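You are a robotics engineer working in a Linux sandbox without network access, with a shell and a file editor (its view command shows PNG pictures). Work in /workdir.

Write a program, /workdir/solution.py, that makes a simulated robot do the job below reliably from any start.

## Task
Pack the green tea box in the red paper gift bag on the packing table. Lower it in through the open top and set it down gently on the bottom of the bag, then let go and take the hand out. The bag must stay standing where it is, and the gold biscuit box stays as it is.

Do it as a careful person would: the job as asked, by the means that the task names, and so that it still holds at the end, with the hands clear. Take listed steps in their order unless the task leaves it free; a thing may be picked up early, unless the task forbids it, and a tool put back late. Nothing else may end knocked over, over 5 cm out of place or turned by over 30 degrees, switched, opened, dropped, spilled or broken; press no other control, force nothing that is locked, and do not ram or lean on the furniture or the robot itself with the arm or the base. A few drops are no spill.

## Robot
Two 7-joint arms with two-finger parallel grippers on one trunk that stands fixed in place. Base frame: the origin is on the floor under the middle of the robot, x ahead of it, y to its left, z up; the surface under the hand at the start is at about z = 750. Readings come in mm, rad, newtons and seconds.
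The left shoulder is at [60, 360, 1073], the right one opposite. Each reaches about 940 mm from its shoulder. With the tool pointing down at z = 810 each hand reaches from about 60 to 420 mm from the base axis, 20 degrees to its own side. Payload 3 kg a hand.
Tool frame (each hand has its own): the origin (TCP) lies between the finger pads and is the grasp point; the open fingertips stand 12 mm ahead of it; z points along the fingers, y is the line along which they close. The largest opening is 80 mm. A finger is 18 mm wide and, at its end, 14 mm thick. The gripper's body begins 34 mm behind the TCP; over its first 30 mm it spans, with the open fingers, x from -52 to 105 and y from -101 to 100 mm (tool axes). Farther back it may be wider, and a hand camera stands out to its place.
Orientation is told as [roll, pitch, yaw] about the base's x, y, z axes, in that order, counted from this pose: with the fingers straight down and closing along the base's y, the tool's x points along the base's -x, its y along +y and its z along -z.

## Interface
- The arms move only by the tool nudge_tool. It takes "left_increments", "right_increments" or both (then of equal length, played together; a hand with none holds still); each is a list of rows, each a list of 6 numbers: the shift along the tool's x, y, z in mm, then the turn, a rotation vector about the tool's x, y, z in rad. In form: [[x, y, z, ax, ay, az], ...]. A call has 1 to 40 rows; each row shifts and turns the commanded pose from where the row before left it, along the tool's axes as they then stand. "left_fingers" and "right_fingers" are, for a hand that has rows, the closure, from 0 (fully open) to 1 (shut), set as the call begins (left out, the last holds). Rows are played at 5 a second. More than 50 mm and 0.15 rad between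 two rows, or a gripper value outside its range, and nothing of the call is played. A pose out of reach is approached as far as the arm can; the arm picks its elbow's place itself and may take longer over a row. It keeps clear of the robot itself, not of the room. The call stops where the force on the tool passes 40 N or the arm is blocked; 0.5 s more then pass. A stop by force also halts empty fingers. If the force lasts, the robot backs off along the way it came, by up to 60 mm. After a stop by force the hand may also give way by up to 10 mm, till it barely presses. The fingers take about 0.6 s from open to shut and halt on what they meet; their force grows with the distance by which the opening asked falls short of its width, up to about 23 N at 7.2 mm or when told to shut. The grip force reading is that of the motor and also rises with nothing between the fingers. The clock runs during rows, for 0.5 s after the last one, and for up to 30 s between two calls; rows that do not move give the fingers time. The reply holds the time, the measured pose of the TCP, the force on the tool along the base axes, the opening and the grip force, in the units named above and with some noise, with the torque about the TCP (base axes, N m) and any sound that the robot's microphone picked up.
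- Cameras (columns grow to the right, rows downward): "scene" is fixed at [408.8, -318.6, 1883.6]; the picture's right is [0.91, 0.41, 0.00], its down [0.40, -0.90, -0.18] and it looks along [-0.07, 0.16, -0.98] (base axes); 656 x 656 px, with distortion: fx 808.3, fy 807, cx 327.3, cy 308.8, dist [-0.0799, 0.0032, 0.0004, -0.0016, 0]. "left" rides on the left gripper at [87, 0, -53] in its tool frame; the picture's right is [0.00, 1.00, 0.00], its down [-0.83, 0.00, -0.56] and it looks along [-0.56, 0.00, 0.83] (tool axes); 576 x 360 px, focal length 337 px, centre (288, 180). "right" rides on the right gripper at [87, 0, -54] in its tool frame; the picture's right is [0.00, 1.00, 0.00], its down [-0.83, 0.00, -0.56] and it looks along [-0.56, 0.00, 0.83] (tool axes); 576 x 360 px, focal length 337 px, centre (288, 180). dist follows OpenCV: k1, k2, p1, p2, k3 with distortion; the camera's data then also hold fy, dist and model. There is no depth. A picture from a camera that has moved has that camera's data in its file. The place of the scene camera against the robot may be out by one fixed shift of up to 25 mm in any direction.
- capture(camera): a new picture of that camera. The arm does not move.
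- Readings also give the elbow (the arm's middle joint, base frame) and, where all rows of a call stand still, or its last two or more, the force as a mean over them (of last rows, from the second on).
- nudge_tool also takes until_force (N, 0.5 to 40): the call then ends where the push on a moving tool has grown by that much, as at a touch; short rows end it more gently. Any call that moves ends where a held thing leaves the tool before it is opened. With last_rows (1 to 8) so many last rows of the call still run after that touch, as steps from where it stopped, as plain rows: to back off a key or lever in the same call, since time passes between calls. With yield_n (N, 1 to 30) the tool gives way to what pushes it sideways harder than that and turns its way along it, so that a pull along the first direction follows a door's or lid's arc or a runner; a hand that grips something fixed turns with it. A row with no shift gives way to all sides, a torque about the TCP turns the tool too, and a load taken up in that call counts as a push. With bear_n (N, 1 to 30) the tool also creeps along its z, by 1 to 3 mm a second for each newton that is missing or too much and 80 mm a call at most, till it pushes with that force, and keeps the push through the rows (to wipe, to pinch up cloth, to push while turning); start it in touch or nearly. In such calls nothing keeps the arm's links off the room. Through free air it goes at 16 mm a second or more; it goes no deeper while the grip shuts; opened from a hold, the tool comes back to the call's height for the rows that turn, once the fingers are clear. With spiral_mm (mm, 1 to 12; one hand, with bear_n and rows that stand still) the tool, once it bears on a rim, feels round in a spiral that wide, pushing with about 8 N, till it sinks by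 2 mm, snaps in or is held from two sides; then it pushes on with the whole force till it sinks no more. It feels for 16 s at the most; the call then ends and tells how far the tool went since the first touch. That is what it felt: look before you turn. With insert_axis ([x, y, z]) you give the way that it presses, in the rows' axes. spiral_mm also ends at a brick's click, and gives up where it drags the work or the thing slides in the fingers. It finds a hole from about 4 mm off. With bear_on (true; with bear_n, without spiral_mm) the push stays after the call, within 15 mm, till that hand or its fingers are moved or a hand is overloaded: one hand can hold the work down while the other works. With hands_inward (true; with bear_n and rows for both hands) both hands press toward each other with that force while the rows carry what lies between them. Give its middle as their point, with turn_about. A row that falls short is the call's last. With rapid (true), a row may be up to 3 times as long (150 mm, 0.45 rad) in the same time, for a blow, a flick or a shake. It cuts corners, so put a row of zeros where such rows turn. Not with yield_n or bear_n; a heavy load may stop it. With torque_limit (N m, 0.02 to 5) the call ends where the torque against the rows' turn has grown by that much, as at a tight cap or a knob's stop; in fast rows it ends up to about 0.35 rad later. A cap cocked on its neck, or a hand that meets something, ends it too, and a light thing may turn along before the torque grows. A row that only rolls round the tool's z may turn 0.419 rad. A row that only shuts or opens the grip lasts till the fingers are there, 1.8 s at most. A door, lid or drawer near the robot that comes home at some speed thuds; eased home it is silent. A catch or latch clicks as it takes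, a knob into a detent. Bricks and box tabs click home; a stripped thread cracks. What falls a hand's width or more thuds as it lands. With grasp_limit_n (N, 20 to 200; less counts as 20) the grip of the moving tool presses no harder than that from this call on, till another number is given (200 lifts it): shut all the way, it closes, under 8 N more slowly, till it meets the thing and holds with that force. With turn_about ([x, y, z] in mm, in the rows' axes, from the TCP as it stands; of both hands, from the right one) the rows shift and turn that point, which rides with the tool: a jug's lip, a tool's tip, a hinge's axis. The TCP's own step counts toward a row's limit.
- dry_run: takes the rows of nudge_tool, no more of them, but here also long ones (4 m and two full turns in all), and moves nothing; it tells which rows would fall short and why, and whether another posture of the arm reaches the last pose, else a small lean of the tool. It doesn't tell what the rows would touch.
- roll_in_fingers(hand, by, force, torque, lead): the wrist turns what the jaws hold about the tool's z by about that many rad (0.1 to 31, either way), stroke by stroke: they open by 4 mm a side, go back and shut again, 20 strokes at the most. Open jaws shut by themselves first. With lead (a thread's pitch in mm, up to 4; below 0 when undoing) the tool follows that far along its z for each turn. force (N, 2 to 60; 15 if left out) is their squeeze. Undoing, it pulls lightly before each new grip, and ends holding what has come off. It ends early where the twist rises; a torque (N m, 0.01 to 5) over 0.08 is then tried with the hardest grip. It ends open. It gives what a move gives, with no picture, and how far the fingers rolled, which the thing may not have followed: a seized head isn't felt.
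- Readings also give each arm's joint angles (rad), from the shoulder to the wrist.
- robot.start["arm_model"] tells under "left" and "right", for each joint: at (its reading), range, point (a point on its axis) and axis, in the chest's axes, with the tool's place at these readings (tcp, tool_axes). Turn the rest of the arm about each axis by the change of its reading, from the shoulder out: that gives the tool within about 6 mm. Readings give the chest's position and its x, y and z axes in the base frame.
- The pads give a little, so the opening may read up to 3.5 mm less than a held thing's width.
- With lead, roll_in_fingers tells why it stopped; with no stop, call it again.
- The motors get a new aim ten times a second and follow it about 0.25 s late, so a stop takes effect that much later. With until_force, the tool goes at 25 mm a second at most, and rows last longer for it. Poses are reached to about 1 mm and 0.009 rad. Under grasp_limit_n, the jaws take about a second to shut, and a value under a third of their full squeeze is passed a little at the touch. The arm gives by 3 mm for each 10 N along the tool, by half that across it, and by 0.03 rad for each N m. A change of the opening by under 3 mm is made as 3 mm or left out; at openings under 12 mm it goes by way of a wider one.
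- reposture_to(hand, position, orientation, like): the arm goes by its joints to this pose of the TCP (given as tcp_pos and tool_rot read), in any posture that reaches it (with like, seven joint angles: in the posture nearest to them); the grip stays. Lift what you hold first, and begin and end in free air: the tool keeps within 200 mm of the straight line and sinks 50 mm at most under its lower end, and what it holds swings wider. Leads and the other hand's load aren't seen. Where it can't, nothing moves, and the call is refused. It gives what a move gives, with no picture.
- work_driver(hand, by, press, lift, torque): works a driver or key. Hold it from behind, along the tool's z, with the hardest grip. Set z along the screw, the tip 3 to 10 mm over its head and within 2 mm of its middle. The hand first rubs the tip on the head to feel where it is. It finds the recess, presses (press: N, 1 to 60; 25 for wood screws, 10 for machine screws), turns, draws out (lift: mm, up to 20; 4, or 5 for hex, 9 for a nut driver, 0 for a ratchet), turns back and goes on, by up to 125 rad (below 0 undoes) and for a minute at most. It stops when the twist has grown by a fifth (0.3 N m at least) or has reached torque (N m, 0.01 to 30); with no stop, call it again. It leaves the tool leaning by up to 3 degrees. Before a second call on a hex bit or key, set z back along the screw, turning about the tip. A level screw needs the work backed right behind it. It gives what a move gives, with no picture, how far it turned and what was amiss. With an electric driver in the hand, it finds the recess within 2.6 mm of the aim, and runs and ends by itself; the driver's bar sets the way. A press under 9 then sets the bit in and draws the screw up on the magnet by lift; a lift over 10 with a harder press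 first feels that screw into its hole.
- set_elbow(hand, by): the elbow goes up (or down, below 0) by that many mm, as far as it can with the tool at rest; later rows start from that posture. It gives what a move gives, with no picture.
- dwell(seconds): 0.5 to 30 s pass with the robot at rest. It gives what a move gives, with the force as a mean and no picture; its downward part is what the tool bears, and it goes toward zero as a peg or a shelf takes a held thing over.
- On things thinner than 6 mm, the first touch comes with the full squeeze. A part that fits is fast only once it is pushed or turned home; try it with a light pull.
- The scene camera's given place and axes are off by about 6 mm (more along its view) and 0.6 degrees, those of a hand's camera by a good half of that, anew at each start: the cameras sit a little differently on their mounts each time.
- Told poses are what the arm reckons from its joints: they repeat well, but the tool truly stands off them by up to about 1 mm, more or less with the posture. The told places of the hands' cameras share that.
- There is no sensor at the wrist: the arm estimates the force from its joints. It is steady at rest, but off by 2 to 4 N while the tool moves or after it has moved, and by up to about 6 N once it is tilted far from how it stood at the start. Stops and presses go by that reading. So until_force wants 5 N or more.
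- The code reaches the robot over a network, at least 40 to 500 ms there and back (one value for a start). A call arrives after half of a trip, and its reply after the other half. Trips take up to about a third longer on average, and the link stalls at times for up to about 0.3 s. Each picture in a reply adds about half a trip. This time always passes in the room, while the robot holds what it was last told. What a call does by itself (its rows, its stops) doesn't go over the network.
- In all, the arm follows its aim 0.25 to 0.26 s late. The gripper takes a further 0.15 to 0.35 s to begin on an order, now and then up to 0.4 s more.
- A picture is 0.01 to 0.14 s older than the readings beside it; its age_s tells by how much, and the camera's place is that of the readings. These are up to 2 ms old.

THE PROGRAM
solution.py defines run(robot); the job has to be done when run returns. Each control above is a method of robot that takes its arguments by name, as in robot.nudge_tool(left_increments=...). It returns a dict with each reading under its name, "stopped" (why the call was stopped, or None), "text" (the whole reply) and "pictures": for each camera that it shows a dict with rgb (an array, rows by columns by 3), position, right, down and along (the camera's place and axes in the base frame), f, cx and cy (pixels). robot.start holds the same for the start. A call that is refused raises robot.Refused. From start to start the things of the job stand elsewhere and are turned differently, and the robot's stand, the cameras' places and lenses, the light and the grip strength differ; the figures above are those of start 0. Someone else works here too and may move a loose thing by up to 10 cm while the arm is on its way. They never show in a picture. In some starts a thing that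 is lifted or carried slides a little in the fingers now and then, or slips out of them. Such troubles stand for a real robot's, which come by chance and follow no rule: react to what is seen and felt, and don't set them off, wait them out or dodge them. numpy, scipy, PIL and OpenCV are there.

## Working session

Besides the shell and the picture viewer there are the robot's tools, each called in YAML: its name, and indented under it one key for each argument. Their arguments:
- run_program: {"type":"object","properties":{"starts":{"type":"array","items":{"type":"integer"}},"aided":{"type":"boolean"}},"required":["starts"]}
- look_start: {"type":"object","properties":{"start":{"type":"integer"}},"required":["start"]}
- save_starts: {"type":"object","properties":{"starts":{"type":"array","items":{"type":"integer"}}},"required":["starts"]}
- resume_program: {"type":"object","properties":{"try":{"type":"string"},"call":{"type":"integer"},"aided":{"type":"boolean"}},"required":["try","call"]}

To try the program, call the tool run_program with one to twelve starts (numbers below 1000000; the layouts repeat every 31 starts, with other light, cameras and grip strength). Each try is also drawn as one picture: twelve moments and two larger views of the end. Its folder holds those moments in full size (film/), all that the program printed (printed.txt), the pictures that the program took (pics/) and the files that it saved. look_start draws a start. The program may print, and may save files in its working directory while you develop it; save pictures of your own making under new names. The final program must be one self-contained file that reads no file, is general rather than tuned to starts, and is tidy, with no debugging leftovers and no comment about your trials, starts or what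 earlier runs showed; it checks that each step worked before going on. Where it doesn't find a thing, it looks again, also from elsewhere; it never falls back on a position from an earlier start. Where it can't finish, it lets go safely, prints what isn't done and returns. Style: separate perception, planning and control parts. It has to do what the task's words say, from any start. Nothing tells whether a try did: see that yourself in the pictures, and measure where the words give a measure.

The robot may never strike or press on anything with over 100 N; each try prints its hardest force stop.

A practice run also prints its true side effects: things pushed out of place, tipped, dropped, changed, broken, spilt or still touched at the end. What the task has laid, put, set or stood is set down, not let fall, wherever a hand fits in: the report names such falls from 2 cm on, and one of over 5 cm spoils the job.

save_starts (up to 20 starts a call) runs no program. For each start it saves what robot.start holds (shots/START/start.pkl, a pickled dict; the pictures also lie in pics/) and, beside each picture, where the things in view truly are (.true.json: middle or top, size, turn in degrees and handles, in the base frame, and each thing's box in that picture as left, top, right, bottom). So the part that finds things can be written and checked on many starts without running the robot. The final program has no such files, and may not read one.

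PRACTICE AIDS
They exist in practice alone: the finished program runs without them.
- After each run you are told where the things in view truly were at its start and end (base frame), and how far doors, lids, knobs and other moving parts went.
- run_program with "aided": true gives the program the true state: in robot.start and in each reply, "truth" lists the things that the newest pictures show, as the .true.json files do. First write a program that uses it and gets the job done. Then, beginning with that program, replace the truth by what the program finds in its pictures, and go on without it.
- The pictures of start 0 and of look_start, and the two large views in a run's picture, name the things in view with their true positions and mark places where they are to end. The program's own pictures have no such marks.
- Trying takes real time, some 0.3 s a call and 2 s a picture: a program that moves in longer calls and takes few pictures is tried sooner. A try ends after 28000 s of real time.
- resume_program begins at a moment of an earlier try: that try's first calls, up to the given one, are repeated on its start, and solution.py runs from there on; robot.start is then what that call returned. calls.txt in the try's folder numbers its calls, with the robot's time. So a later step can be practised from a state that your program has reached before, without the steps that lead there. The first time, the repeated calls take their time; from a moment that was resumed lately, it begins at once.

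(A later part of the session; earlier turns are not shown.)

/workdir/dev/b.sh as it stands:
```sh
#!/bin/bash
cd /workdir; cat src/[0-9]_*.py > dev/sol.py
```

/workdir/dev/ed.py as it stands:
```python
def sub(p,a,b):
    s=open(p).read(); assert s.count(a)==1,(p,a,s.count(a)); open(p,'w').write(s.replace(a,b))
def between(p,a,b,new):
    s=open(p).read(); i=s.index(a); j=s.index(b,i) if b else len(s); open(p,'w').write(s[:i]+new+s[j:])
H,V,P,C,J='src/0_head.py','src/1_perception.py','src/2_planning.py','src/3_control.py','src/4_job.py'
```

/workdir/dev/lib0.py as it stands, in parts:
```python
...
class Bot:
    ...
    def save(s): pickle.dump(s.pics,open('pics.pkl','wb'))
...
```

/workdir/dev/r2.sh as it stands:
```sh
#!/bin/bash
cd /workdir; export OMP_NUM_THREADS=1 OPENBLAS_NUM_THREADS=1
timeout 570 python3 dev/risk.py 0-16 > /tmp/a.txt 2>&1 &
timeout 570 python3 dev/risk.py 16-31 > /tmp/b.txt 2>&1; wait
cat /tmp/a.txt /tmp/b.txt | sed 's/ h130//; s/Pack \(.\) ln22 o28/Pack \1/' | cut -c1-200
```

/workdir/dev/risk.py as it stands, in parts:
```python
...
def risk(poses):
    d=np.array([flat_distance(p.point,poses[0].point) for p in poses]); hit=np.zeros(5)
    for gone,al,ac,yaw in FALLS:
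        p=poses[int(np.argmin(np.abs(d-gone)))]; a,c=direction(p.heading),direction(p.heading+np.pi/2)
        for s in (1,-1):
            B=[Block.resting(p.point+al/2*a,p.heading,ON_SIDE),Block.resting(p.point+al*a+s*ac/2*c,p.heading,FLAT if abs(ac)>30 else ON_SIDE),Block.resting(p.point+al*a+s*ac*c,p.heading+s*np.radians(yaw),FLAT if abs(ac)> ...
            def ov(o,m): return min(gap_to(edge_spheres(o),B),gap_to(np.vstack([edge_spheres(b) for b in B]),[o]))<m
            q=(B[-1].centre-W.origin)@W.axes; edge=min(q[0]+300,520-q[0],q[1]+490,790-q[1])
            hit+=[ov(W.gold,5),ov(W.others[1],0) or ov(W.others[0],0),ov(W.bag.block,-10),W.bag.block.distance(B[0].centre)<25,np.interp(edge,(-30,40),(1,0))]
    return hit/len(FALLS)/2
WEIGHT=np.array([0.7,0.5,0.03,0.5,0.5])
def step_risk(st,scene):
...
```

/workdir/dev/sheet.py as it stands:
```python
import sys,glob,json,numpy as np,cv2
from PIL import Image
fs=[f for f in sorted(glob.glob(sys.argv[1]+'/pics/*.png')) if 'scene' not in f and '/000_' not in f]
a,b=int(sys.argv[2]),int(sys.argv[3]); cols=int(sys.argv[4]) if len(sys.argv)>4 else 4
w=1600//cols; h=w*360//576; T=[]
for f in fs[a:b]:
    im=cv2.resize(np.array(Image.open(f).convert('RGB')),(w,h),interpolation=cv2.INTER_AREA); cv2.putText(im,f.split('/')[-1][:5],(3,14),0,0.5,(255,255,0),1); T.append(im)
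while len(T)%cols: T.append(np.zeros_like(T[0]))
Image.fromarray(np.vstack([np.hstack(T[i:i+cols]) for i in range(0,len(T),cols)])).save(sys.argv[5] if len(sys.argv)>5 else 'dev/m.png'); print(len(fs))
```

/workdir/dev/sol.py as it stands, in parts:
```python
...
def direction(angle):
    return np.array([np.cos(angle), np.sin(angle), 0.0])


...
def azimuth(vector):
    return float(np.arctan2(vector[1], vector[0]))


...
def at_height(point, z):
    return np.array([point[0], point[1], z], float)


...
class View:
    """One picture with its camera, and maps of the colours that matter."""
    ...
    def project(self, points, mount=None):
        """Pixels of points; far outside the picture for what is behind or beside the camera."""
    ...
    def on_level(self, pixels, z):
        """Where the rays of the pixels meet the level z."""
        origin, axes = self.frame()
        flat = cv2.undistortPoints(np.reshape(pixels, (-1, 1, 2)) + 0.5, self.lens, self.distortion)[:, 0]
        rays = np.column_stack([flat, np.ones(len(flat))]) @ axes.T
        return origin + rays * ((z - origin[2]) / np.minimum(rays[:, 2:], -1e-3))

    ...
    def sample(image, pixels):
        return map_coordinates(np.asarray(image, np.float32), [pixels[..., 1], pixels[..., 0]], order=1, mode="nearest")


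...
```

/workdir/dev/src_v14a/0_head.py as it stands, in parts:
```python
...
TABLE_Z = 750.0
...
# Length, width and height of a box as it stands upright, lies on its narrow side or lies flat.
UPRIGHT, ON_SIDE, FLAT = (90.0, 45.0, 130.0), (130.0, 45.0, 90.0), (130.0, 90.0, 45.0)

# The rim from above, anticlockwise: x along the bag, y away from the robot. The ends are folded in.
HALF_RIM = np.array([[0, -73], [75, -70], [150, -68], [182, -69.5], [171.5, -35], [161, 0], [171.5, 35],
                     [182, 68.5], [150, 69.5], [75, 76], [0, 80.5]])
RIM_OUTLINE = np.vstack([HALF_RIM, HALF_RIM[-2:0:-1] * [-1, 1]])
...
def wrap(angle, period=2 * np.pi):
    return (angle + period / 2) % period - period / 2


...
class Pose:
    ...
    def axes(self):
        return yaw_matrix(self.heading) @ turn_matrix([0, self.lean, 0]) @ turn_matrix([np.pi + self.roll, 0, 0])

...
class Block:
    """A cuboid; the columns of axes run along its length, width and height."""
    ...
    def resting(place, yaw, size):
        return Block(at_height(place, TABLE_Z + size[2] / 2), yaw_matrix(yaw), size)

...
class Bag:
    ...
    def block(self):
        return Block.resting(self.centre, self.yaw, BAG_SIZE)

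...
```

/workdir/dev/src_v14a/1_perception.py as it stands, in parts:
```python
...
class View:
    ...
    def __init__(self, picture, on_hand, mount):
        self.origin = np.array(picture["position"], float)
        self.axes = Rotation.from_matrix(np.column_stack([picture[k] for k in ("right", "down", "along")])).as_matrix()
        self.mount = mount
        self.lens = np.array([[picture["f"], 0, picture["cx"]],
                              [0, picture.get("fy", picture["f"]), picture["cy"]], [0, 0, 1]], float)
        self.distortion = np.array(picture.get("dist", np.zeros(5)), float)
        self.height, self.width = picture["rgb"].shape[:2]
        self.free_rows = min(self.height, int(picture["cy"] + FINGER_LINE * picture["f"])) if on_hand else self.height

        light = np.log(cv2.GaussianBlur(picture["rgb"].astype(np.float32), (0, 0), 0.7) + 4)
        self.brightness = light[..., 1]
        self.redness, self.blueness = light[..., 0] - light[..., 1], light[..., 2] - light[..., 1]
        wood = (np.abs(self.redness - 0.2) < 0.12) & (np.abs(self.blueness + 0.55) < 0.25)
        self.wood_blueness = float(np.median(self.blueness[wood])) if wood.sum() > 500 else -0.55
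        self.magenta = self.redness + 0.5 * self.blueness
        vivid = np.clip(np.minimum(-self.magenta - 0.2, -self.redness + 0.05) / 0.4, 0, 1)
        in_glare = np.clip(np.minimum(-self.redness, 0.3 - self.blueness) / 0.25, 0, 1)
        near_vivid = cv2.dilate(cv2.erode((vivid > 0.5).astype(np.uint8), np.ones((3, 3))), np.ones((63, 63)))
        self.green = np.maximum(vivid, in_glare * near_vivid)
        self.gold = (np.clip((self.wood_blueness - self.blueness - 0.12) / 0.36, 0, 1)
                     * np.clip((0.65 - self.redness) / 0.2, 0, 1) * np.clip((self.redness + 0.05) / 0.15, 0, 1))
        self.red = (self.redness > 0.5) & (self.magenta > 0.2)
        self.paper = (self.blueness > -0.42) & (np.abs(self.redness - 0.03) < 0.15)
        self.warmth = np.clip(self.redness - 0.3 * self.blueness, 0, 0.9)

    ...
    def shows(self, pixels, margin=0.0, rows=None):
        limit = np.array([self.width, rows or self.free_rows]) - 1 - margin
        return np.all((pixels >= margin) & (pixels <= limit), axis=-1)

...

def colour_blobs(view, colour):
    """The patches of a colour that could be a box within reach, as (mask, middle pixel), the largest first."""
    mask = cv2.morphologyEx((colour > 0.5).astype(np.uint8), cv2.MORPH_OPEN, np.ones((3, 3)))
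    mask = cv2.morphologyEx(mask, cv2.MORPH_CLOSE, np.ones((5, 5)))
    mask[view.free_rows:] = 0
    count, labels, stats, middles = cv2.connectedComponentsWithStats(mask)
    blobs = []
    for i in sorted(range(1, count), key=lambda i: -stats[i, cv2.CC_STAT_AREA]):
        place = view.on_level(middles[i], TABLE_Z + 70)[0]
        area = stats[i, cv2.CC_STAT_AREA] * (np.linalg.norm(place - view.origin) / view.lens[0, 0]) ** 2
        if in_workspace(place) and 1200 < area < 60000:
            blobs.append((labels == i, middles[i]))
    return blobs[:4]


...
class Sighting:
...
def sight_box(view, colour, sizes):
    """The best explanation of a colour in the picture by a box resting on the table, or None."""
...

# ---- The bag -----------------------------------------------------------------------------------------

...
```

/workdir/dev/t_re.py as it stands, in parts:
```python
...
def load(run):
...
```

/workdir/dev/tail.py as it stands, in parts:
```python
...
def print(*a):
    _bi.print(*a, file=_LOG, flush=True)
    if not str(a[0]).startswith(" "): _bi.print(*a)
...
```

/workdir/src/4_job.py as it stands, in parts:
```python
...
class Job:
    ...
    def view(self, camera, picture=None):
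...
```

```bash
cd /workdir; python3 dev/slips.py 2>&1 | head -90 | cut -c1-110; python3 - <<'E'
import json,glob,collections
names=collections.Counter(); ex={}
for f in glob.glob('shots/*/pics/*.true.json'):
    for t in json.load(open(f))['things']:
        names[t['name']]+=1; ex.setdefault(t['name'],[]).append({k:v for k,v in t.items() if k!='box'})
print(names)
for n in ex:
    if n not in('tea box','red gift bag','red cord'):
        for e in ex[n][:3]: print(e)
E
```

```text
step run dt rise flat w | along across dist h yaw
Move h130 049_start167     2    22    41    34   -11   -21    18    65    -1
Move h130 042_start105     4    27    79     0   -11   -17    59    65    -0
Move h130 049_start152     3   152    19    18   -58  -107   131    22    37
Move h90  043_start126     2    48     8    24    26    -2    34    45     3
Move h90  043_start131     2    54    17    22    14     3    30    45     2
Move h90  050_start131     6    77    14     1   -23     9    24    45    -7
Move h90  043_start126    15    77    82    34    -2    -4    87    65     7
Move h90  050_start167    17   116    64     0    14    -1    50    65    -0
Move h90  050_start131     3   119     1     0   -17     4    17    45    -6
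Move h90  042_start110    13   148    51     0     1    -0    50    65    -1
Move h90  050_start131    17   153   114     1    -3     1   117    65    -1
Move h90  049_start152     4   158     1     0    -9    83    83    22    -4
Move h90  043_start131    25   386    76     0    -0   142   182    22   -66
Pack h130 029_start17/     1    40     1     1    23    -2    22    65    -1
Pack h130 042_start123     2    40    17     0    10     0    27    65    -0
Pack h130 029_start14/     2    41     3     0    19    -2    17    65     0
Pack h130 050_start131     1    43     4    34    22     0    19    65     0
Pack h130 043_start131     1    49     1    27    13    -1    13    65     0
Pack h130 043_start131     2    50     1    34    16     1    15    65     2
Pack h130 029_start17/     1    54     1    16    15    -0    15    65    -2
Pack h130 038_start32/     2    55    21     0     1    -2    23    65    -2
Pack h130 049_start169     2    59     4    34   -29     7    30    65     5
Pack h130 050_start131     1    59     4    34     7     0     4    65    -1
Pack h130 031_start32/     2    59     0     0     9    -6    10    65    -0
Pack h130 042_start110     2    59     1    34     6    -1     6    65     0
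Pack h130 043_start135     2    60     3    34   -31     7    35    65     7
Pack h130 050_start153     2    60    22    34    16   -15     3    65     1
Pack h130 038_start32/     2    60     0    16     4     8     8    65     0
Pack h130 043_start131     2    61     3    34   -12     1    11    65     7
Pack h130 049_start152     2    62    26    34    -8    -3    17    65    -9
Pack h130 044_start141     3    80     3     0    -1    10     8    65     2
Pack h130 050_start152     3   133    26    26    26    -2    49    65    -1
Pack h130 049_start169     3   139     4    17    -7   108   112    22   -90
Pack h130 043_start126     4   156     2     0    -2  -107   105    22    71
Pack h130 029_start2/l     3   180     2    22  -106     4   108    45    -0
Pack h130 049_start152     3   198     2    34  -115    -1   114    45     1
Pack h130 050_start148     4   198    26    28  -108     4   128    45    -0
Pack h130 043_start131     4   227     1     0   -67    98   119    22   -38
Pack h130 050_start131     5   301     4    14  -116    64   131    22    -1
Pack h130 050_start131     5   309     3     0  -127    74   150    45   -32
Pack h130 049_start152     6   341     2    44  -131    -4   129    45     1
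Pack h130 049_start152     7   341    74     3  -103   -24   157    45     5
Pack h130 050_start167     4   341     2    16  -145   156   212    45    -8
Pack h130 042_start110     8   341   126     0   -47   136    32    22   -83
Pack h130 049_start148     7   341    32     9   -74   128   177    22   -51
Pack h130 038_start32/    13   341   113     0  -112  -114    73    45    43
Pack h130 042_start115     6   342    44    26   -81   143   147    22   -56
Pack h130 043_start131     7   342   113    16  -117     1   225    45     3
Pack h130 050_start131     7   343   106     1  -166   -42   175    22    -5
Pack h130 049_start169     7   343   165    11    61   290   136    22    70
Pack h130 043_start131     5   343     5    34  -129    97   165    22     0
029_start14/ P130!2 P130
029_start17/ M130 M130 P130!1 P130!1 P130
029_start2/l M130 P130!3 M90 P130
031_start32/ P130!2 P130
038_start32/ P130!2 P130!2 P130!13 M90 P130
042_start105 M130!4 M130 P130
042_start110 M130 M130 P130!8 M90!13 P130!2 P130
042_start115 P130!6 M90 P130
042_start123 M130 M130 P130!2 M130 P130
043_start126 M130 P130!4 M90!2 M90!15 P130
043_start131 P130!5 M90 P130!2 P130!1 P130!2 P130!4 M90!2 M90 M90 P130!7 M90 M90!25 M90
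043_start135 M130 P130!2 P130
044_start141 M130 P130!3 P130
049_start148 M130 P130!7 M90 P130
049_start152 P130!2 M130 P130!6 M90 P130!3 M90 M130 P130!7 M90 M90 M90 M90 M90 M90!4 M90 M130!3 M90 P130
049_start167 M130!2 M130 P130
049_start169 P130!7 M90 P130!2 P130!3 M90 P130
050_start131 P130!1 M130 P130!5 M90 M90 P130!7 M90 M90!6 M90!3 M90 M90!17 P130!1 P130!5 M90 P130
050_start148 M130 M130 P130!4 M90 P130
050_start152 P130!3 M130 P130
050_start153 P130!2 M130 P130
050_start167 M130 P130!4 M90!17 M130 P130
82
Counter({'red cord': 243, 'tea box': 192, 'red gift bag': 192})
```

```bash
cd /workdir; sed -i 's/ov(W.others\[1\],0) or ov(W.others\[0\],0),/ov(W.others[1],0),ov(W.others[0],0),/; s/hit=np.zeros(5)/hit=np.zeros(6)/; s/WEIGHT=np.array(\[0.7,0.5,/WEIGHT=np.array([0.7,0.5,0.5,/' dev/risk.py; bash dev/b.sh; bash dev/r2.sh
```

```text
 0 [333. -70.] y-90: Pack r w70 g32 0s | at [-167.  280.] hd-90 [19. 17.  0. 10.  5.  6.] R27 | OK 1s
 1 [813. 361.] y45: rep0.6 | Pack l w70 g39 0s | at [-180.  280.] hd-90 [17. 10.  0. 10.  0.  9.] R21 | OK 1s
 2 [ 479. -167.] y-75: Move r ln-50 o18 w70 g39 1s | (up20 d110) | Pack r w70 g61 0s | at [-100.  310.] hd105 [12.  0.  0. 83. 19.  0.] R20 | OK 2s
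 3 [629. 339.] y38: Pack l w70 g34 0s | at [129. 389.] hd-142 [38.  0.  0. 10.  5.  0.] R29 | OK 1s
 4 [454. -18.] y-41: Pack r w70 g37 0s | at [-46. 332.] hd-41 [ 0. 24.  0. 10. 10.  1.] R17 | OK 1s
 5 [559. 332.] y30: Pack l w70 g23 0s | at [ 59. 382.] hd-150 [45.  7.  0. 12.  5.  0.] R38 | OK 1s
 6 [746.  35.] y-29: Move r ln-20 o0 w70 g32 0s | (up20 d136) | Pack r w70 g75 0s | at [110. 380.] hd151 [50.  2.  0.  5.  0.  0.] R36 | OK 1s
 7 [378. 330.] y-90: Pack r w70 g17 0s | at [-122.  280.] hd-90 [17. 19.  0. 14.  5.  1.] R24 | OK 1s
 8 [397. -20.] y-90: Pack r w70 g28 0s | at [-103.  280.] hd-90 [19. 19.  0. 10.  5.  0.] R26 | OK 1s
 9 [638. 140.] y-45: Move r ln0 o0 w70 g87 1s | (up20 d77) | Pack r w70 g27 0s | at [ 80. 490.] hd-45 [ 2. 62. 50.  2.  0.  0.] R58 | OK 2s
10 [731. 359.] y-70: Pack l w70 g17 0s | at [231. 309.] hd110 [ 5.  0.  0. 19.  5.  0.] R6 | OK 1s
11 [ 453. -154.] y70: Move r ln-35 o18 w70 g15 1s | (up20 d105) | Pack r w70 g65 0s | at [-130.  310.] hd70 [ 0.  0.  0. 33.  5.  4.] R5 | OK 1s
12 [470. -90.] y86: Move r ln-20 o18 w54 g1 1s | (up20 d117) | Pack r w70 g50 0s | at [-130.  320.] hd-94 [12. 21.  0. 10.  5.  1.] R22 | OK 2s
13 [634.  85.] y37: Pack r w70 g36 0s | at [134. 385.] hd-143 [24.  2.  0.  2.  0.  0.] R18 | OK 1s
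14 [480.  -5.] y32: Pack r w70 g68 0s | at [-20. 345.] hd32 [ 0.  7.  0. 36. 24.  0.] R17 | OK 1s
15 [582.  55.] y-56: Pack r w70 g83 0s | at [ 82. 405.] hd-56 [ 0. 71. 12.  2.  0.  0.] R42 | OK 1s
[16. 16.  4. 17.  6.  1.] 25
16 [584. 335.] y15: Pack l w54 g12 0s | at [ 84. 385.] hd15 [24. 26.  0. 21.  5.  0.] R33 | OK 1s
17 [589. -96.] y69: Move r ln-20 o18 w70 g13 1s | (up20 d77) | Pack r w70 g54 0s | at [ 50. 320.] hd69 [ 7.  0.  0. 79. 29.  0.] R22 | rep0.1 | OK 2s
18 [567.  50.] y-25: Pack r w70 g52 0s | at [ 67. 350.] hd155 [38.  2.  0. 17.  5.  0.] R31 | OK 1s
19 [493. 326.] y-70: Move l ln-35 o0 w70 g39 1s | (up20 d34) | Pack l w70 g24 0s | at [-10. 310.] hd110 [21.  0.  0. 86. 38.  0.] R37 | OK 2s
20 [ 319. -120.] y-90: Pack r w70 g40 0s | at [-181.  280.] hd90 [12.  0.  0. 31.  5. 10.] R17 | rep0.3 | OK 1s
21 [566. 319.] y16: Pack l w70 g60 0s | at [ 66. 369.] hd16 [ 0. 24.  0. 26. 10.  0.] R17 | OK 1s
22 [632.   4.] y43: Pack r w70 g28 0s | at [132. 354.] hd-137 [2. 2. 0. 5. 0. 0.] R3 | OK 1s
23 [591. 124.] y88: Pack r w70 g51 0s | at [ 91. 474.] hd-92 [ 5. 31. 21.  0.  0.  0.] R30 | OK 1s
24 [515. 140.] y67: Move l ln20 o0 w54 g9 1s | (up20 d150) | Pack r w70 g43 0s | at [-130.  280.] hd67 [ 0.  0.  0. 24.  0.  4.] R3 | OK 2s
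25 [356. 330.] y-90: Pack r w70 g27 0s | at [-144.  280.] hd-90 [17. 19.  0. 10.  5.  3.] R25 | OK 1s
26 [331. -70.] y-90: Pack r w70 g32 0s | at [-169.  280.] hd-90 [21. 17.  0. 10.  5.  7.] R29 | OK 1s
27 [ 314. -120.] y-90: Pack r w70 g46 0s | at [-186.  280.] hd90 [10.  0.  0. 31.  5. 11.] R16 | rep0.2 | OK 1s
28 [538. 642.] y-83: Pack l w70 g21 0s | at [ 38. 392.] hd97 [64.  7.  0. 40. 14.  0.] R57 | OK 1s
29 [593. -32.] y65: Pack r w70 g21 0s | at [ 93. 318.] hd-115 [26. 17.  2. 10.  5.  0.] R31 | rep0.3 | OK 1s
30 [524. -60.] y-26: Move r ln0 o-35 w70 g13 1s | (up20 d45) | Pack r w70 g15 0s | at [-10. 320.] hd-26 [ 0. 24.  0. 12. 10.  0.] R17 | OK 1s
[17. 11.  2. 27.  9.  2.] 24
```

```bash
cd /workdir; ls runs/053_start184/pics | head -100 | tr '\n' ' '; python3 dev/sheet.py runs/053_start184 0 16 4; python3 dev/sheet.py runs/053_start182 0 12 4 dev/m2.png
```

```text
000_left.json 000_left.png 000_right.json 000_right.png 000_scene.json 000_scene.png 002_right.json 002_right.png 007_right.json 007_right.png 013_right.json 013_right.png 016_right.json 016_right.png 024_right.json 024_right.png 027_right.json 027_right.png 029_right.json 029_right.png 032_right.json 032_right.png 034_right.json 034_right.png 037_right.json 037_right.png 039_right.json 039_right.png 044_right.json 044_right.png 054_right.json 054_right.png 056_right.json 056_right.png 059_right.json 059_right.png 062_left.json 062_left.png 070_right.json 070_right.png 074_right.json 074_right.png 079_left.json 079_left.png 081_left.json 081_left.png 086_left.json 086_left.png 093_right.json 093_right.png 097_right.json 097_right.png 101_right.json 101_right.png 103_right.json 103_right.png 111_right.json 111_right.png 114_right.json 114_right.png 116_right.json 116_right.png 120_right.json 120_right.png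 122_right.json 122_right.png 125_right.json 125_right.png 132_right.json 132_right.png 134_right.json 134_right.png 138_right.json 138_right.png 140_right.json 140_right.png 147_right.json 147_right.png 157_right.json 157_right.png 37
75
```

View /workdir/dev/m.png

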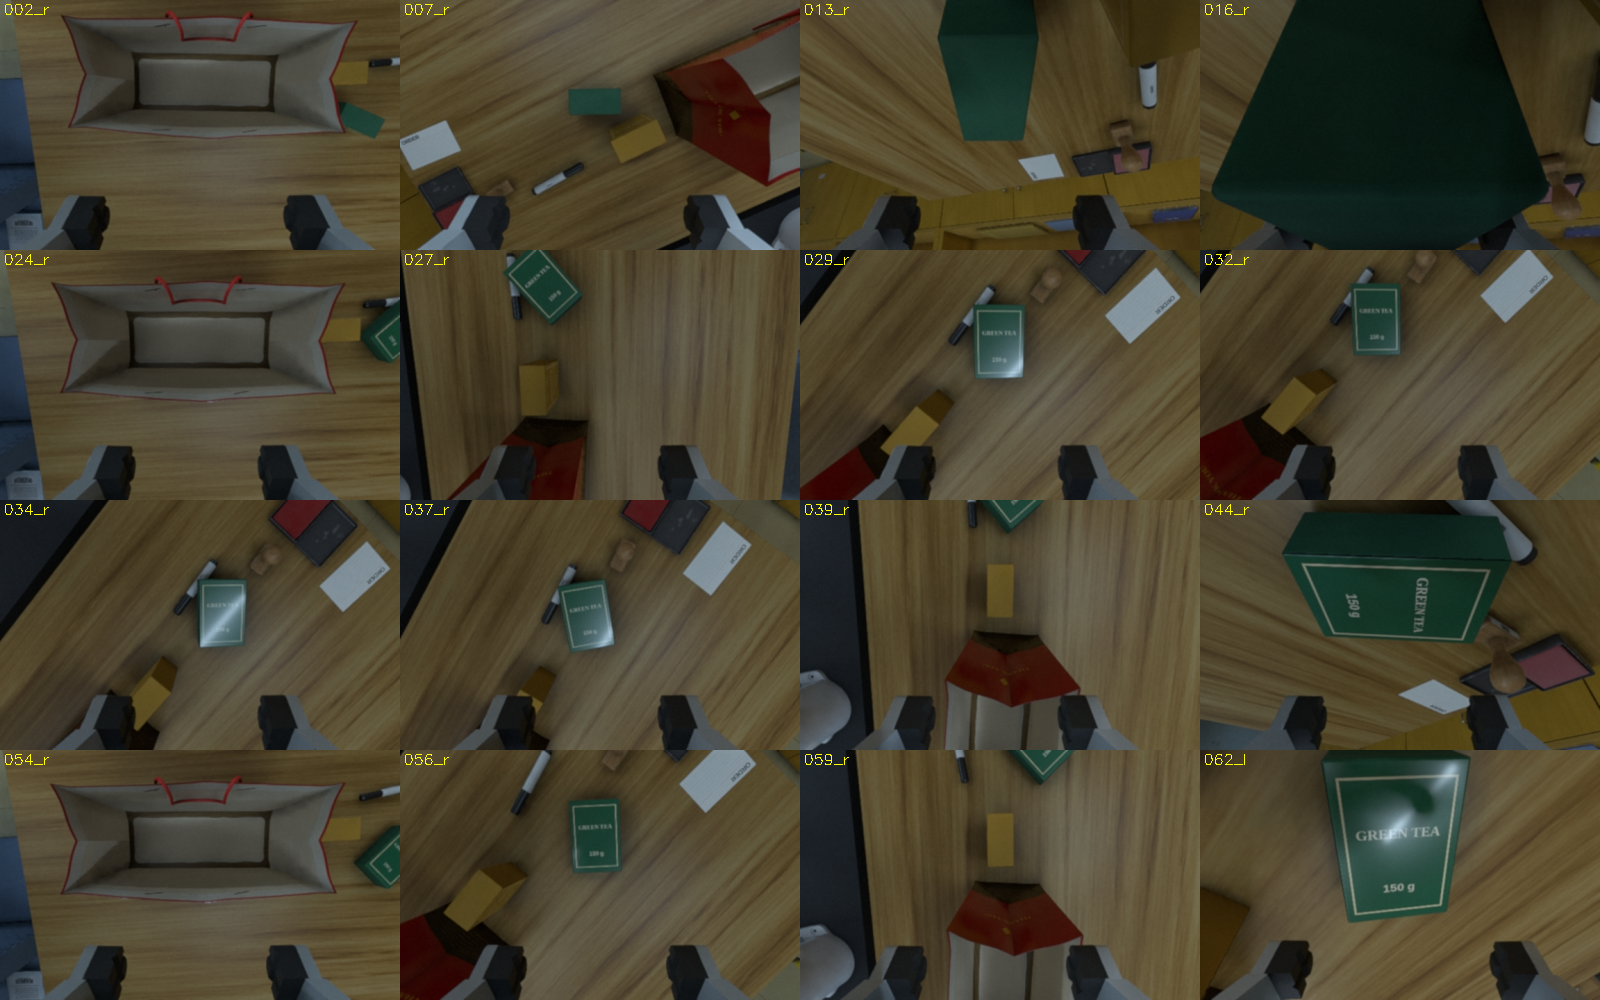

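View /workdir/dev/m2.png

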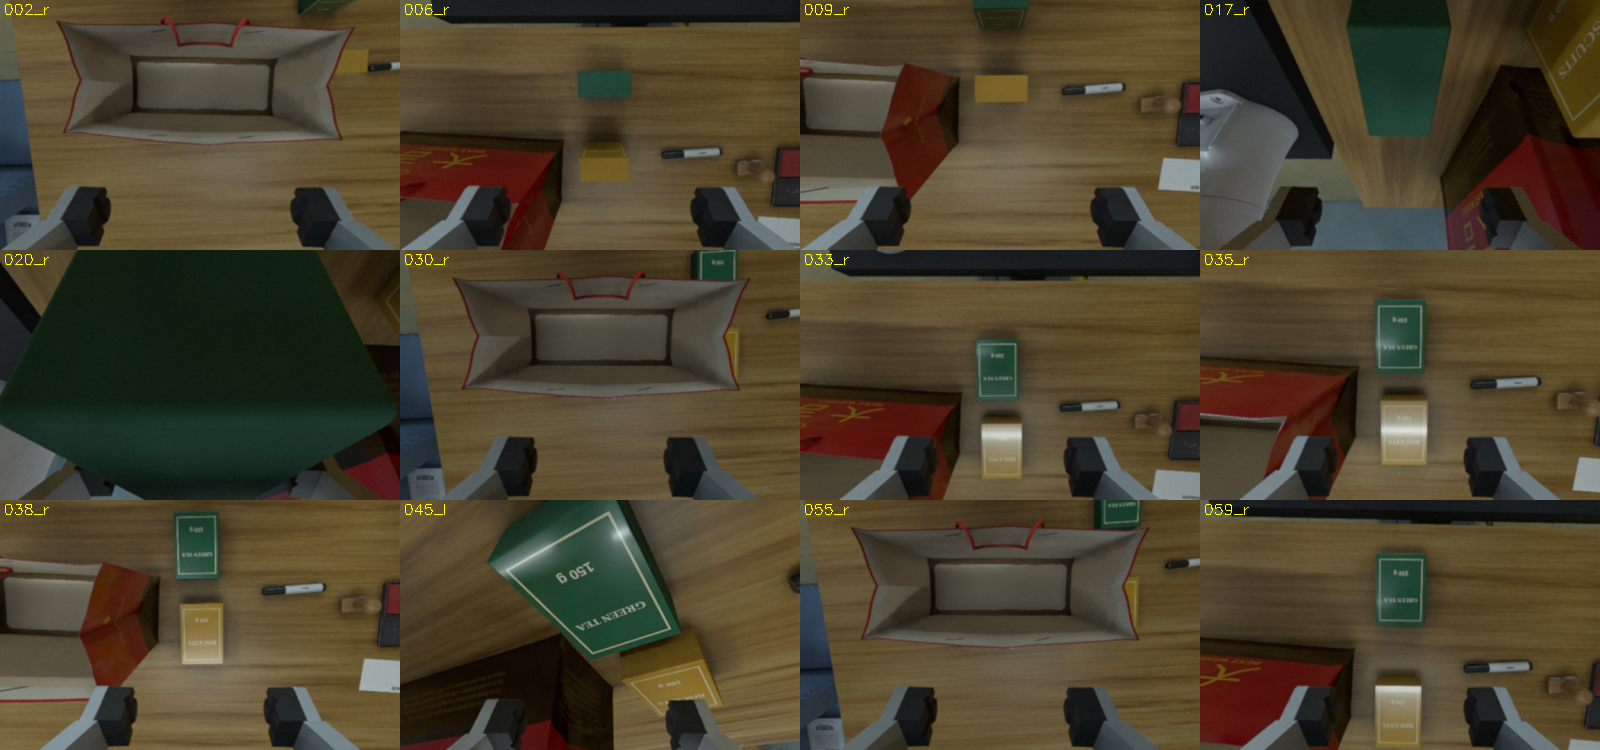

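```bash
cd /workdir; cat > dev/pics.py <<'E'
import sys,glob,json; sys.path.insert(0,'dev')
from sol import *
from PIL import Image
np.set_printoptions(suppress=True,linewidth=200,precision=2)
def load(f):
    d=json.load(open(f[:-4]+'.json')); d['rgb']=np.array(Image.open(f).convert('RGB'))
    v=View(d,'scene' not in f,np.zeros(6)); v.rgb=d['rgb']; return v
def rectify(v,c,yaw,z,half=(100,40),cell=0.25):
    xs,ys=np.meshgrid(np.arange(-half[0],half[0],cell),np.arange(-half[1],half[1],cell))
    p=at_height(c,z)+xs.reshape(-1,1)*direction(yaw)-ys.reshape(-1,1)*direction(yaw+np.pi/2)
    px=v.project(p).astype(np.float32).reshape(*xs.shape,2)
    return cv2.remap(v.rgb,px,None,cv2.INTER_LINEAR)
E
cat runs/053_start182/pics/035_right.json; python3 - <<'E'
import sys; sys.path.insert(0,'dev')
from pics import *
T=[]
for f,a,b in (('runs/053_start182/pics/035_right.png',(272,135),(340,130)),('runs/053_start182/pics/009_right.png',(262,92),(325,88)),('runs/053_start184/pics/056_right.png',(117,60),(146,3)),('runs/053_start184/pics/007_right.png',(182,166),(133,191))):
    v=load(f); p=v.on_level(np.array([a,b])*1.44,760); print(p,np.linalg.norm(p[0]-p[1]))
    im=rectify(v,p.mean(0),azimuth(p[0]-p[1]),760); im=np.clip(im*1.6,0,255).astype(np.uint8)
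    for x in range(0,800,40): cv2.line(im,(x,0),(x,15),(255,255,0),1)
    for y in range(0,320,40): cv2.line(im,(0,y),(15,y),(255,255,0),1)
    T.append(im)
    for s in (0.1,0.2,0.5,0.8,1.3):
        px=v.project((p[0]+(p[1]-p[0])*s)[None]); print(s,[round(float(v.sample(m,px)[0]),2) for m in (v.brightness,v.redness,v.blueness)])
Image.fromarray(np.vstack([np.hstack(T[:2]),np.hstack(T[2:])])).save('dev/m.png')
E
```

```text
{"position": [377.7, -127.9, 1218.7], "right": [-0.0115, 1.0, -0.0001], "down": [0.9885, 0.0114, 0.1504], "along": [0.1504, 0.0016, -0.9886], "f": 336.9, "cx": 288.0, "cy": 180.0, "age_s": 0.042}[[466.71  17.52 760.  ]
 [455.03 152.24 760.  ]] 135.22047575075214
0.1 [3.59, -0.13, 0.02]
0.2 [3.57, -0.08, 0.06]
0.5 [4.98, -0.08, 0.02]
0.8 [4.97, -0.07, 0.02]
1.3 [4.4, 0.2, -0.58]
[[467.47  15.33 760.  ]
 [459.99 153.09 760.  ]] 137.96310222246993
0.1 [3.73, -0.08, 0.03]
0.2 [3.61, -0.06, 0.05]
0.5 [4.98, -0.07, 0.01]
0.8 [4.94, -0.07, 0.01]
1.3 [4.46, 0.18, -0.56]
[[423.99  59.43 760.  ]
 [400.79 174.95 760.  ]] 117.8317879868958
0.1 [3.52, -0.13, 0.11]
0.2 [3.62, -0.12, 0.1]
0.5 [4.76, -0.11, 0.07]
0.8 [4.82, -0.1, 0.07]
1.3 [4.08, 0.15, -0.46]
[[465.27  67.07 760.  ]
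 [461.15 198.11 760.  ]] 131.1030557536426
0.1 [3.58, -0.14, 0.12]
0.2 [3.55, -0.14, 0.09]
0.5 [4.83, -0.12, 0.07]
0.8 [4.79, -0.11, 0.08]
1.3 [4.3, 0.13, -0.5]
```

View /workdir/dev/m.png

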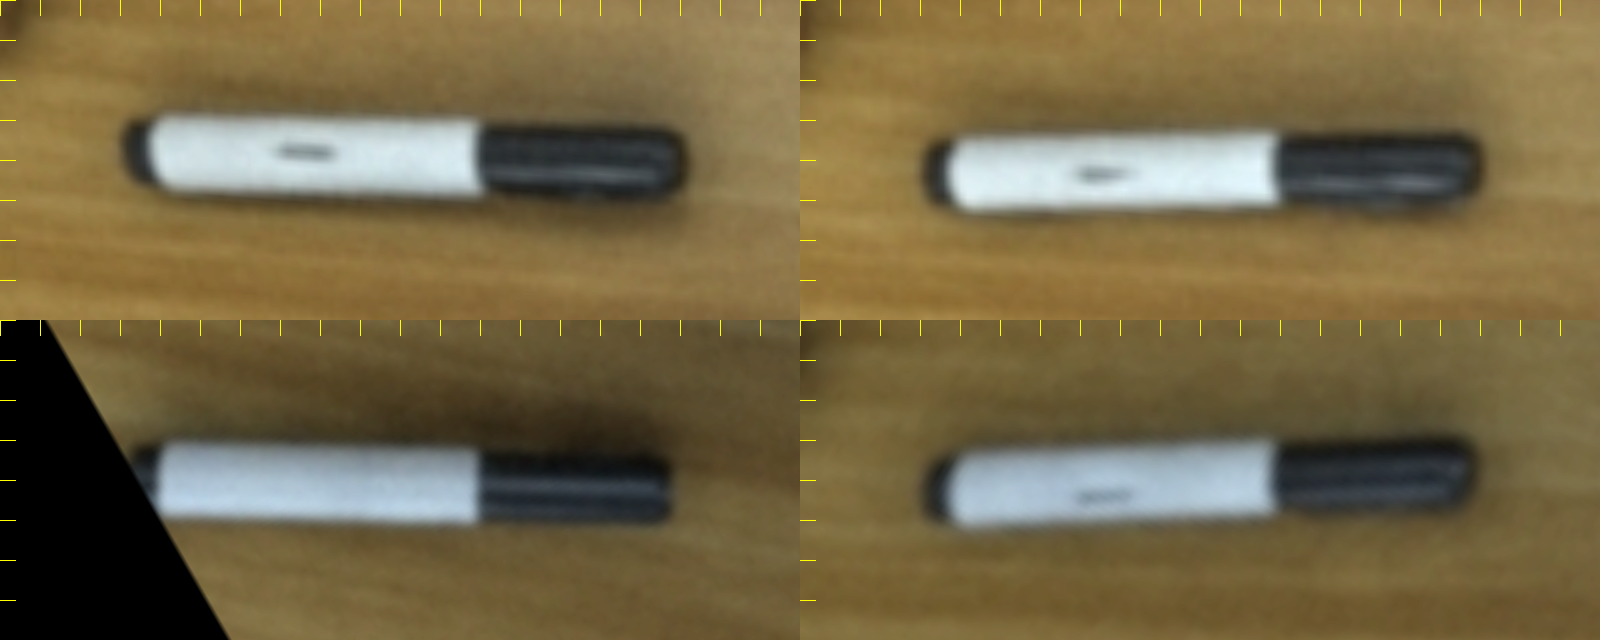

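```bash
cd /workdir; cat > /tmp/e2.py <<'E'
import sys; sys.path.insert(0,'dev')
from ed import *
sub(H,'''(130.0, 90.0, 45.0)
''','''(130.0, 90.0, 45.0)

# The marker pen on the table; its length points to the cap. The white barrel's middle lies behind its own.
PEN, BARREL_LENGTH, BARREL_BEHIND = (138.0, 18.0, 19.0), 82.0, 22.0
''')
sub(V,'''        self.wood_blueness = float(np.median(self.blueness[wood])) if wood.sum() > 500 else -0.55
''','''        self.wood_blueness, self.wood_brightness = (float(np.median(image[wood])) if wood.sum() > 500 else usual
                                                    for image, usual in ((self.blueness, -0.55), (self.brightness, 4.5)))
        self.grey = (self.blueness > self.wood_blueness + 0.25) & (np.abs(self.redness) < 0.3)
''')
sub(V,'''def colour_blobs(view, colour):
    """The patches of a colour that could be a box within reach, as (mask, middle pixel), the largest first."""''','''def colour_blobs(view, colour, areas=(1200, 60000)):
    """The patches of a colour within reach whose area lies in that range, as (mask, middle pixel); largest first."""''')
sub(V,'1200 < area < 60000','areas[0] < area < areas[1]')
sub(V,'''# ---- The bag ---''','''# ---- The pen -----------------------------------------------------------------------------------------

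def pen_match(view, pen):
    """How well the picture shows a bright barrel and a dark cap there, with no grey beside them, from 0 to 1."""
    def mean(image, ends, across):
        spots = np.array(list(product(np.linspace(*ends, 12), across, [0])))
        return view.sample(image, view.project(pen.centre + spots @ pen.axes.T)).mean()

    barrel, cap, middle = (-58, 14), (25, 62), (-4, 0, 4)
    contrast = mean(view.brightness, barrel, middle) - mean(view.brightness, cap, middle)
    return min(mean(view.grey, barrel, middle), mean(view.grey, cap, middle) + 0.3, contrast / 0.8,
               1.2 - mean(view.grey, (-60, 60), (-18, 18)))


def sight_pen(view):
    sightings = []
    for blob, _ in colour_blobs(view, view.grey & (view.brightness > view.wood_brightness - 0.2), (600, 2600)):
        points = view.on_level(np.argwhere(blob)[:, ::-1].astype(float), TABLE_Z + PEN[2] / 2)
        middle, sides, angle = cv2.minAreaRect(points[:, :2].astype(np.float32))
        for yaw in np.radians(angle + 90 * np.argmax(sides) + np.array([0, 180])):
            pen = Block.resting(at_height(middle, 0) + BARREL_BEHIND * direction(yaw), yaw, PEN)
            match = min(pen_match(view, pen), 1.2 - abs(max(sides) - BARREL_LENGTH) / 30)
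            sightings.append(Sighting(pen, match, bool(view.shows(view.project(pen.corners), 2).all())))
    return max(sightings, key=lambda sighting: sighting.match, default=None)


# ---- The bag ---''')
E
python3 /tmp/e2.py; bash dev/b.sh; cat > dev/t_pen.py <<'E'
import sys; sys.path.insert(0,'dev')
from pics import *
for r in sorted(glob.glob(sys.argv[1])):
    out=[]
    for f in sorted(glob.glob(r+'/pics/*.png'))[:int(sys.argv[2])]:
        v=load(f); s=sight_pen(v)
        if s and s.match>0.3: out.append(f"{f.split('/')[-1][:5]} {s.block.centre[0]:.0f},{s.block.centre[1]:.0f} y{np.degrees(wrap(s.block.yaw)):.0f} m{s.match:.2f}{'' if s.whole else '-'}")
    print(r[-8:],' | '.join(out))
E
python3 dev/t_pen.py 'runs/05[13]_*' 9
```

```text
start170 000_l 469,132 y-90 m0.70- | 000_r 599,-525 y13 m0.32 | 000_s 470,122 y-86 m1.00 | 006_r 469,128 y-87 m1.00- | 009_r 1063,-152 y90 m0.62
start171 000_s 455,412 y-86 m1.00 | 007_l 471,429 y-86 m1.00
start172 000_l 468,129 y-86 m1.00 | 000_r 605,-279 y90 m0.37
start173 000_l 467,178 y-85 m1.00 | 000_s 479,173 y-87 m1.00 | 007_r 465,184 y-86 m1.00-
start174 007_l 468,532 y-86 m1.00 | 010_l 466,534 y-86 m1.00- | 022_l 467,533 y-86 m1.00-
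start175 000_l 466,84 y-86 m1.00 | 000_r 471,76 y-86 m1.00 | 000_s 1049,-240 y90 m0.54 | 007_r 468,75 y-86 m1.00 | 009_r 469,75 y-86 m1.00 | 028_r 250,-230 y146 m0.60-
start176 000_s 467,413 y-86 m1.00 | 006_l 463,434 y-86 m1.00 | 013_l 460,482 y94 m1.00-
start177 000_l 471,135 y-90 m0.87- | 000_r 544,-206 y90 m0.63 | 000_s 455,129 y-86 m1.00
start178 000_l 468,127 y-90 m0.73- | 000_s 640,321 y162 m0.57- | 007_r 461,131 y-86 m1.00 | 009_r 460,135 y-86 m1.00
start179 000_l 517,383 y-87 m1.00 | 004_l 522,368 y-87 m0.39- | 006_l 518,379 y-87 m1.00
start180 000_l 471,533 y-86 m1.00 | 000_s 555,22 y-91 m0.47 | 006_l 471,532 y-86 m1.00 | 009_l 470,532 y-87 m1.00 | 015_r 637,727 y179 m0.44-
start181 000_l 474,131 y-86 m1.00 | 000_r 545,-221 y90 m0.66 | 006_r 464,123 y-86 m1.00 | 009_r 464,121 y-86 m1.00 | 013_r 641,318 y176 m0.43-
start182 000_l 472,80 y-85 m1.00 | 000_r 541,-279 y90 m0.37 | 000_s 470,72 y-85 m1.00 | 006_r 462,84 y-86 m1.00 | 009_r 461,84 y-86 m1.00
start183 000_l 466,730 y-86 m1.00 | 000_r 473,484 y65 m0.51- | 000_s 458,740 y-86 m1.00 | 005_l 466,728 y-86 m1.00 | 008_l 466,729 y-86 m1.00
start184 000_l 467,131 y-90 m0.70- | 000_r 514,-130 y-95 m0.67- | 000_s 484,115 y-86 m1.00 | 013_r 1111,108 y10 m0.36-
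start185 000_l 468,133 y-86 m1.00 | 000_s 479,119 y-86 m0.46 | 007_r 467,128 y-86 m1.00-
start186 000_l 469,129 y-86 m1.00 | 000_s 480,124 y-86 m1.00 | 006_r 466,128 y-85 m1.00 | 009_r 467,128 y-86 m1.00
start187 000_l 1061,396 y-131 m1.00- | 011_l 1066,398 y-131 m0.80
start188 000_l 466,83 y-90 m0.95- | 000_r 466,77 y-86 m1.00- | 000_s 447,68 y-86 m1.00 | 007_r 467,78 y-86 m1.00
start189 000_r 997,-697 y150 m0.49 | 000_s 459,437 y-86 m1.00 | 005_l 469,412 y-86 m0.36- | 007_l 473,425 y-86 m1.00
start190 000_l 472,128 y-86 m1.00 | 000_s 424,-369 y91 m0.45 | 006_r 468,133 y-86 m1.00 | 011_r 463,133 y-86 m1.00 | 033_r 464,118 y-87 m0.32-
start191 000_s 447,412 y-85 m1.00 | 007_l 469,428 y-87 m1.00 | 022_l 117,-411 y41 m0.70-
start192 000_l 468,133 y-90 m0.70- | 000_s 484,125 y-86 m1.00
start193 000_l 468,531 y-86 m1.00 | 000_s 449,533 y-86 m1.00 | 006_l 467,529 y-86 m1.00 | 009_l 467,531 y-87 m1.00 | 015_r 649,690 y-94 m0.34-
```

```bash
cd /workdir; python3 - <<'E'
import sys; sys.path.insert(0,'dev')
from pics import *
T=[]
for f in ('053_start187/pics/000_left','053_start184/pics/007_right','051_start176/pics/013_left','051_start177/pics/000_right','053_start185/pics/000_scene','053_start192/pics/007_right'):
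    try: v=load('runs/'+f+'.png')
    except Exception as e: v=load(sorted(glob.glob('runs/'+f[:12]+'/pics/*.png'))[4])
    s=sight_pen(v); im=v.rgb.copy(); w=v.grey&(v.brightness>v.wood_brightness-0.2); print(f,v.wood_blueness,v.wood_brightness,s and s.match)
    m=np.dstack([w*255,v.grey*128,w*0]).astype(np.uint8)
    if s:
        for c in v.project(s.block.corners): cv2.circle(im,tuple(int(x) for x in c),2,(255,0,255),-1)
    T.append(np.hstack([cv2.resize(im,(480,300)),cv2.resize(m,(480,300))]))
Image.fromarray(np.vstack([np.hstack(T[i:i+2]) for i in (0,2,4)])).save('dev/m.png')
E
```

```text
053_start187/pics/000_left -0.5488153696060181 4.654108047485352 1.0
053_start184/pics/007_right -0.4688093662261963 4.271854400634766 -0.3562408447265626
051_start176/pics/013_left -0.5211001634597778 4.2005720138549805 1.0
051_start177/pics/000_right -0.5391130447387695 4.401352405548096 0.63336223
053_start185/pics/000_scene -0.46887969970703125 4.381146430969238 0.4616761525472005
053_start192/pics/007_right -0.4757620096206665 4.5583391189575195 None
```

View /workdir/dev/m.png

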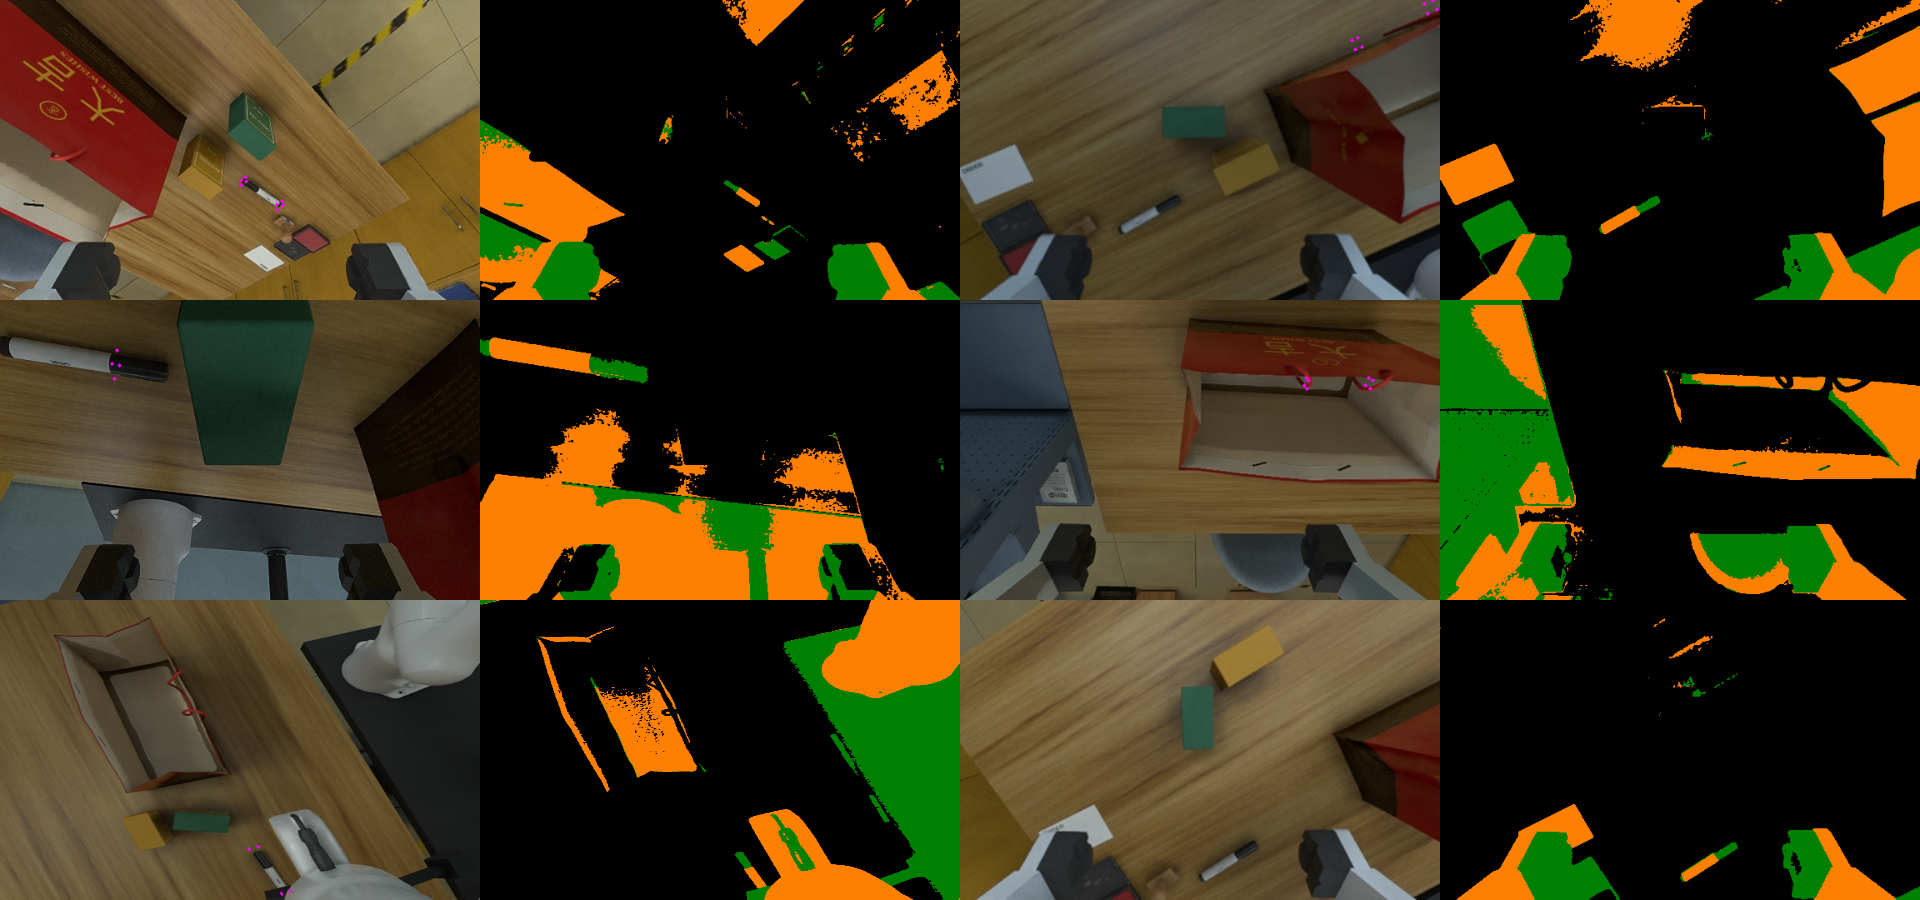

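```bash
cd /workdir; python3 - <<'E'
import sys; sys.path.insert(0,'dev')
from pics import *
T=[]
for f in sorted(glob.glob('runs/053_start182/pics/*.png'))[3:]:
    v=load(f)
    if v.gold[:v.free_rows].mean()<0.004: continue
    S=[sight_box(v,np.minimum(g*v.gold,1),(UPRIGHT,ON_SIDE,FLAT)) for g in (1,1.6)]
    print(f[-13:],[s and f"{s.block.centre.round()} y{np.degrees(wrap(s.block.yaw,np.pi)):.0f} m{s.match:.2f} {s.whole}" for s in S])
    if f[-13:-10] in ('033','035','038','045','059') or len(T)<8 and int(f[-13:-10])>60: T.append(np.hstack([cv2.resize(v.rgb,(480,300)),cv2.resize(np.dstack([v.gold*255]*3).astype(np.uint8),(480,300))]))
    if len(T)==8: break
Image.fromarray(np.vstack([np.hstack(T[i:i+2]) for i in (0,2,4,6)])).save('dev/m.png')
E
```

```text
002_right.png ['[459. -92. 815.] y10 m0.25 True', '[435. -93. 815.] y1 m0.48 True']
006_right.png ['[ 458. -119.  815.] y86 m0.69 False', '[ 457. -118.  815.] y-86 m0.71 False']
009_right.png ['[ 458. -119.  815.] y90 m0.77 True', '[ 459. -119.  815.] y90 m0.85 True']
017_right.png ['[ 475. -166.  795.] y90 m0.69 False', '[ 481. -121.  815.] y28 m0.75 False']
020_right.png [None, None]
030_right.png ['[ 535. -143.  815.] y1 m0.48 True', '[ 535. -142.  815.] y0 m0.52 True']
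033_right.png ['[ 409. -302.  795.] y86 m0.47 True', '[ 423. -352.  795.] y-76 m0.31 True']
035_right.png ['[ 409. -306.  795.] y86 m0.39 True', '[ 408. -313.  795.] y86 m0.43 True']
038_right.png ['[ 510. -205.  815.] y15 m0.34 True', '[ 515. -204.  815.] y14 m0.48 True']
/045_left.png ['[426. -99. 815.] y70 m0.50 False', '[426. -99. 815.] y70 m0.50 False']Traceback (most recent call last):
  File "<stdin>", line 9, in <module>
ValueError: invalid literal for int() with base 10: '/04'
```

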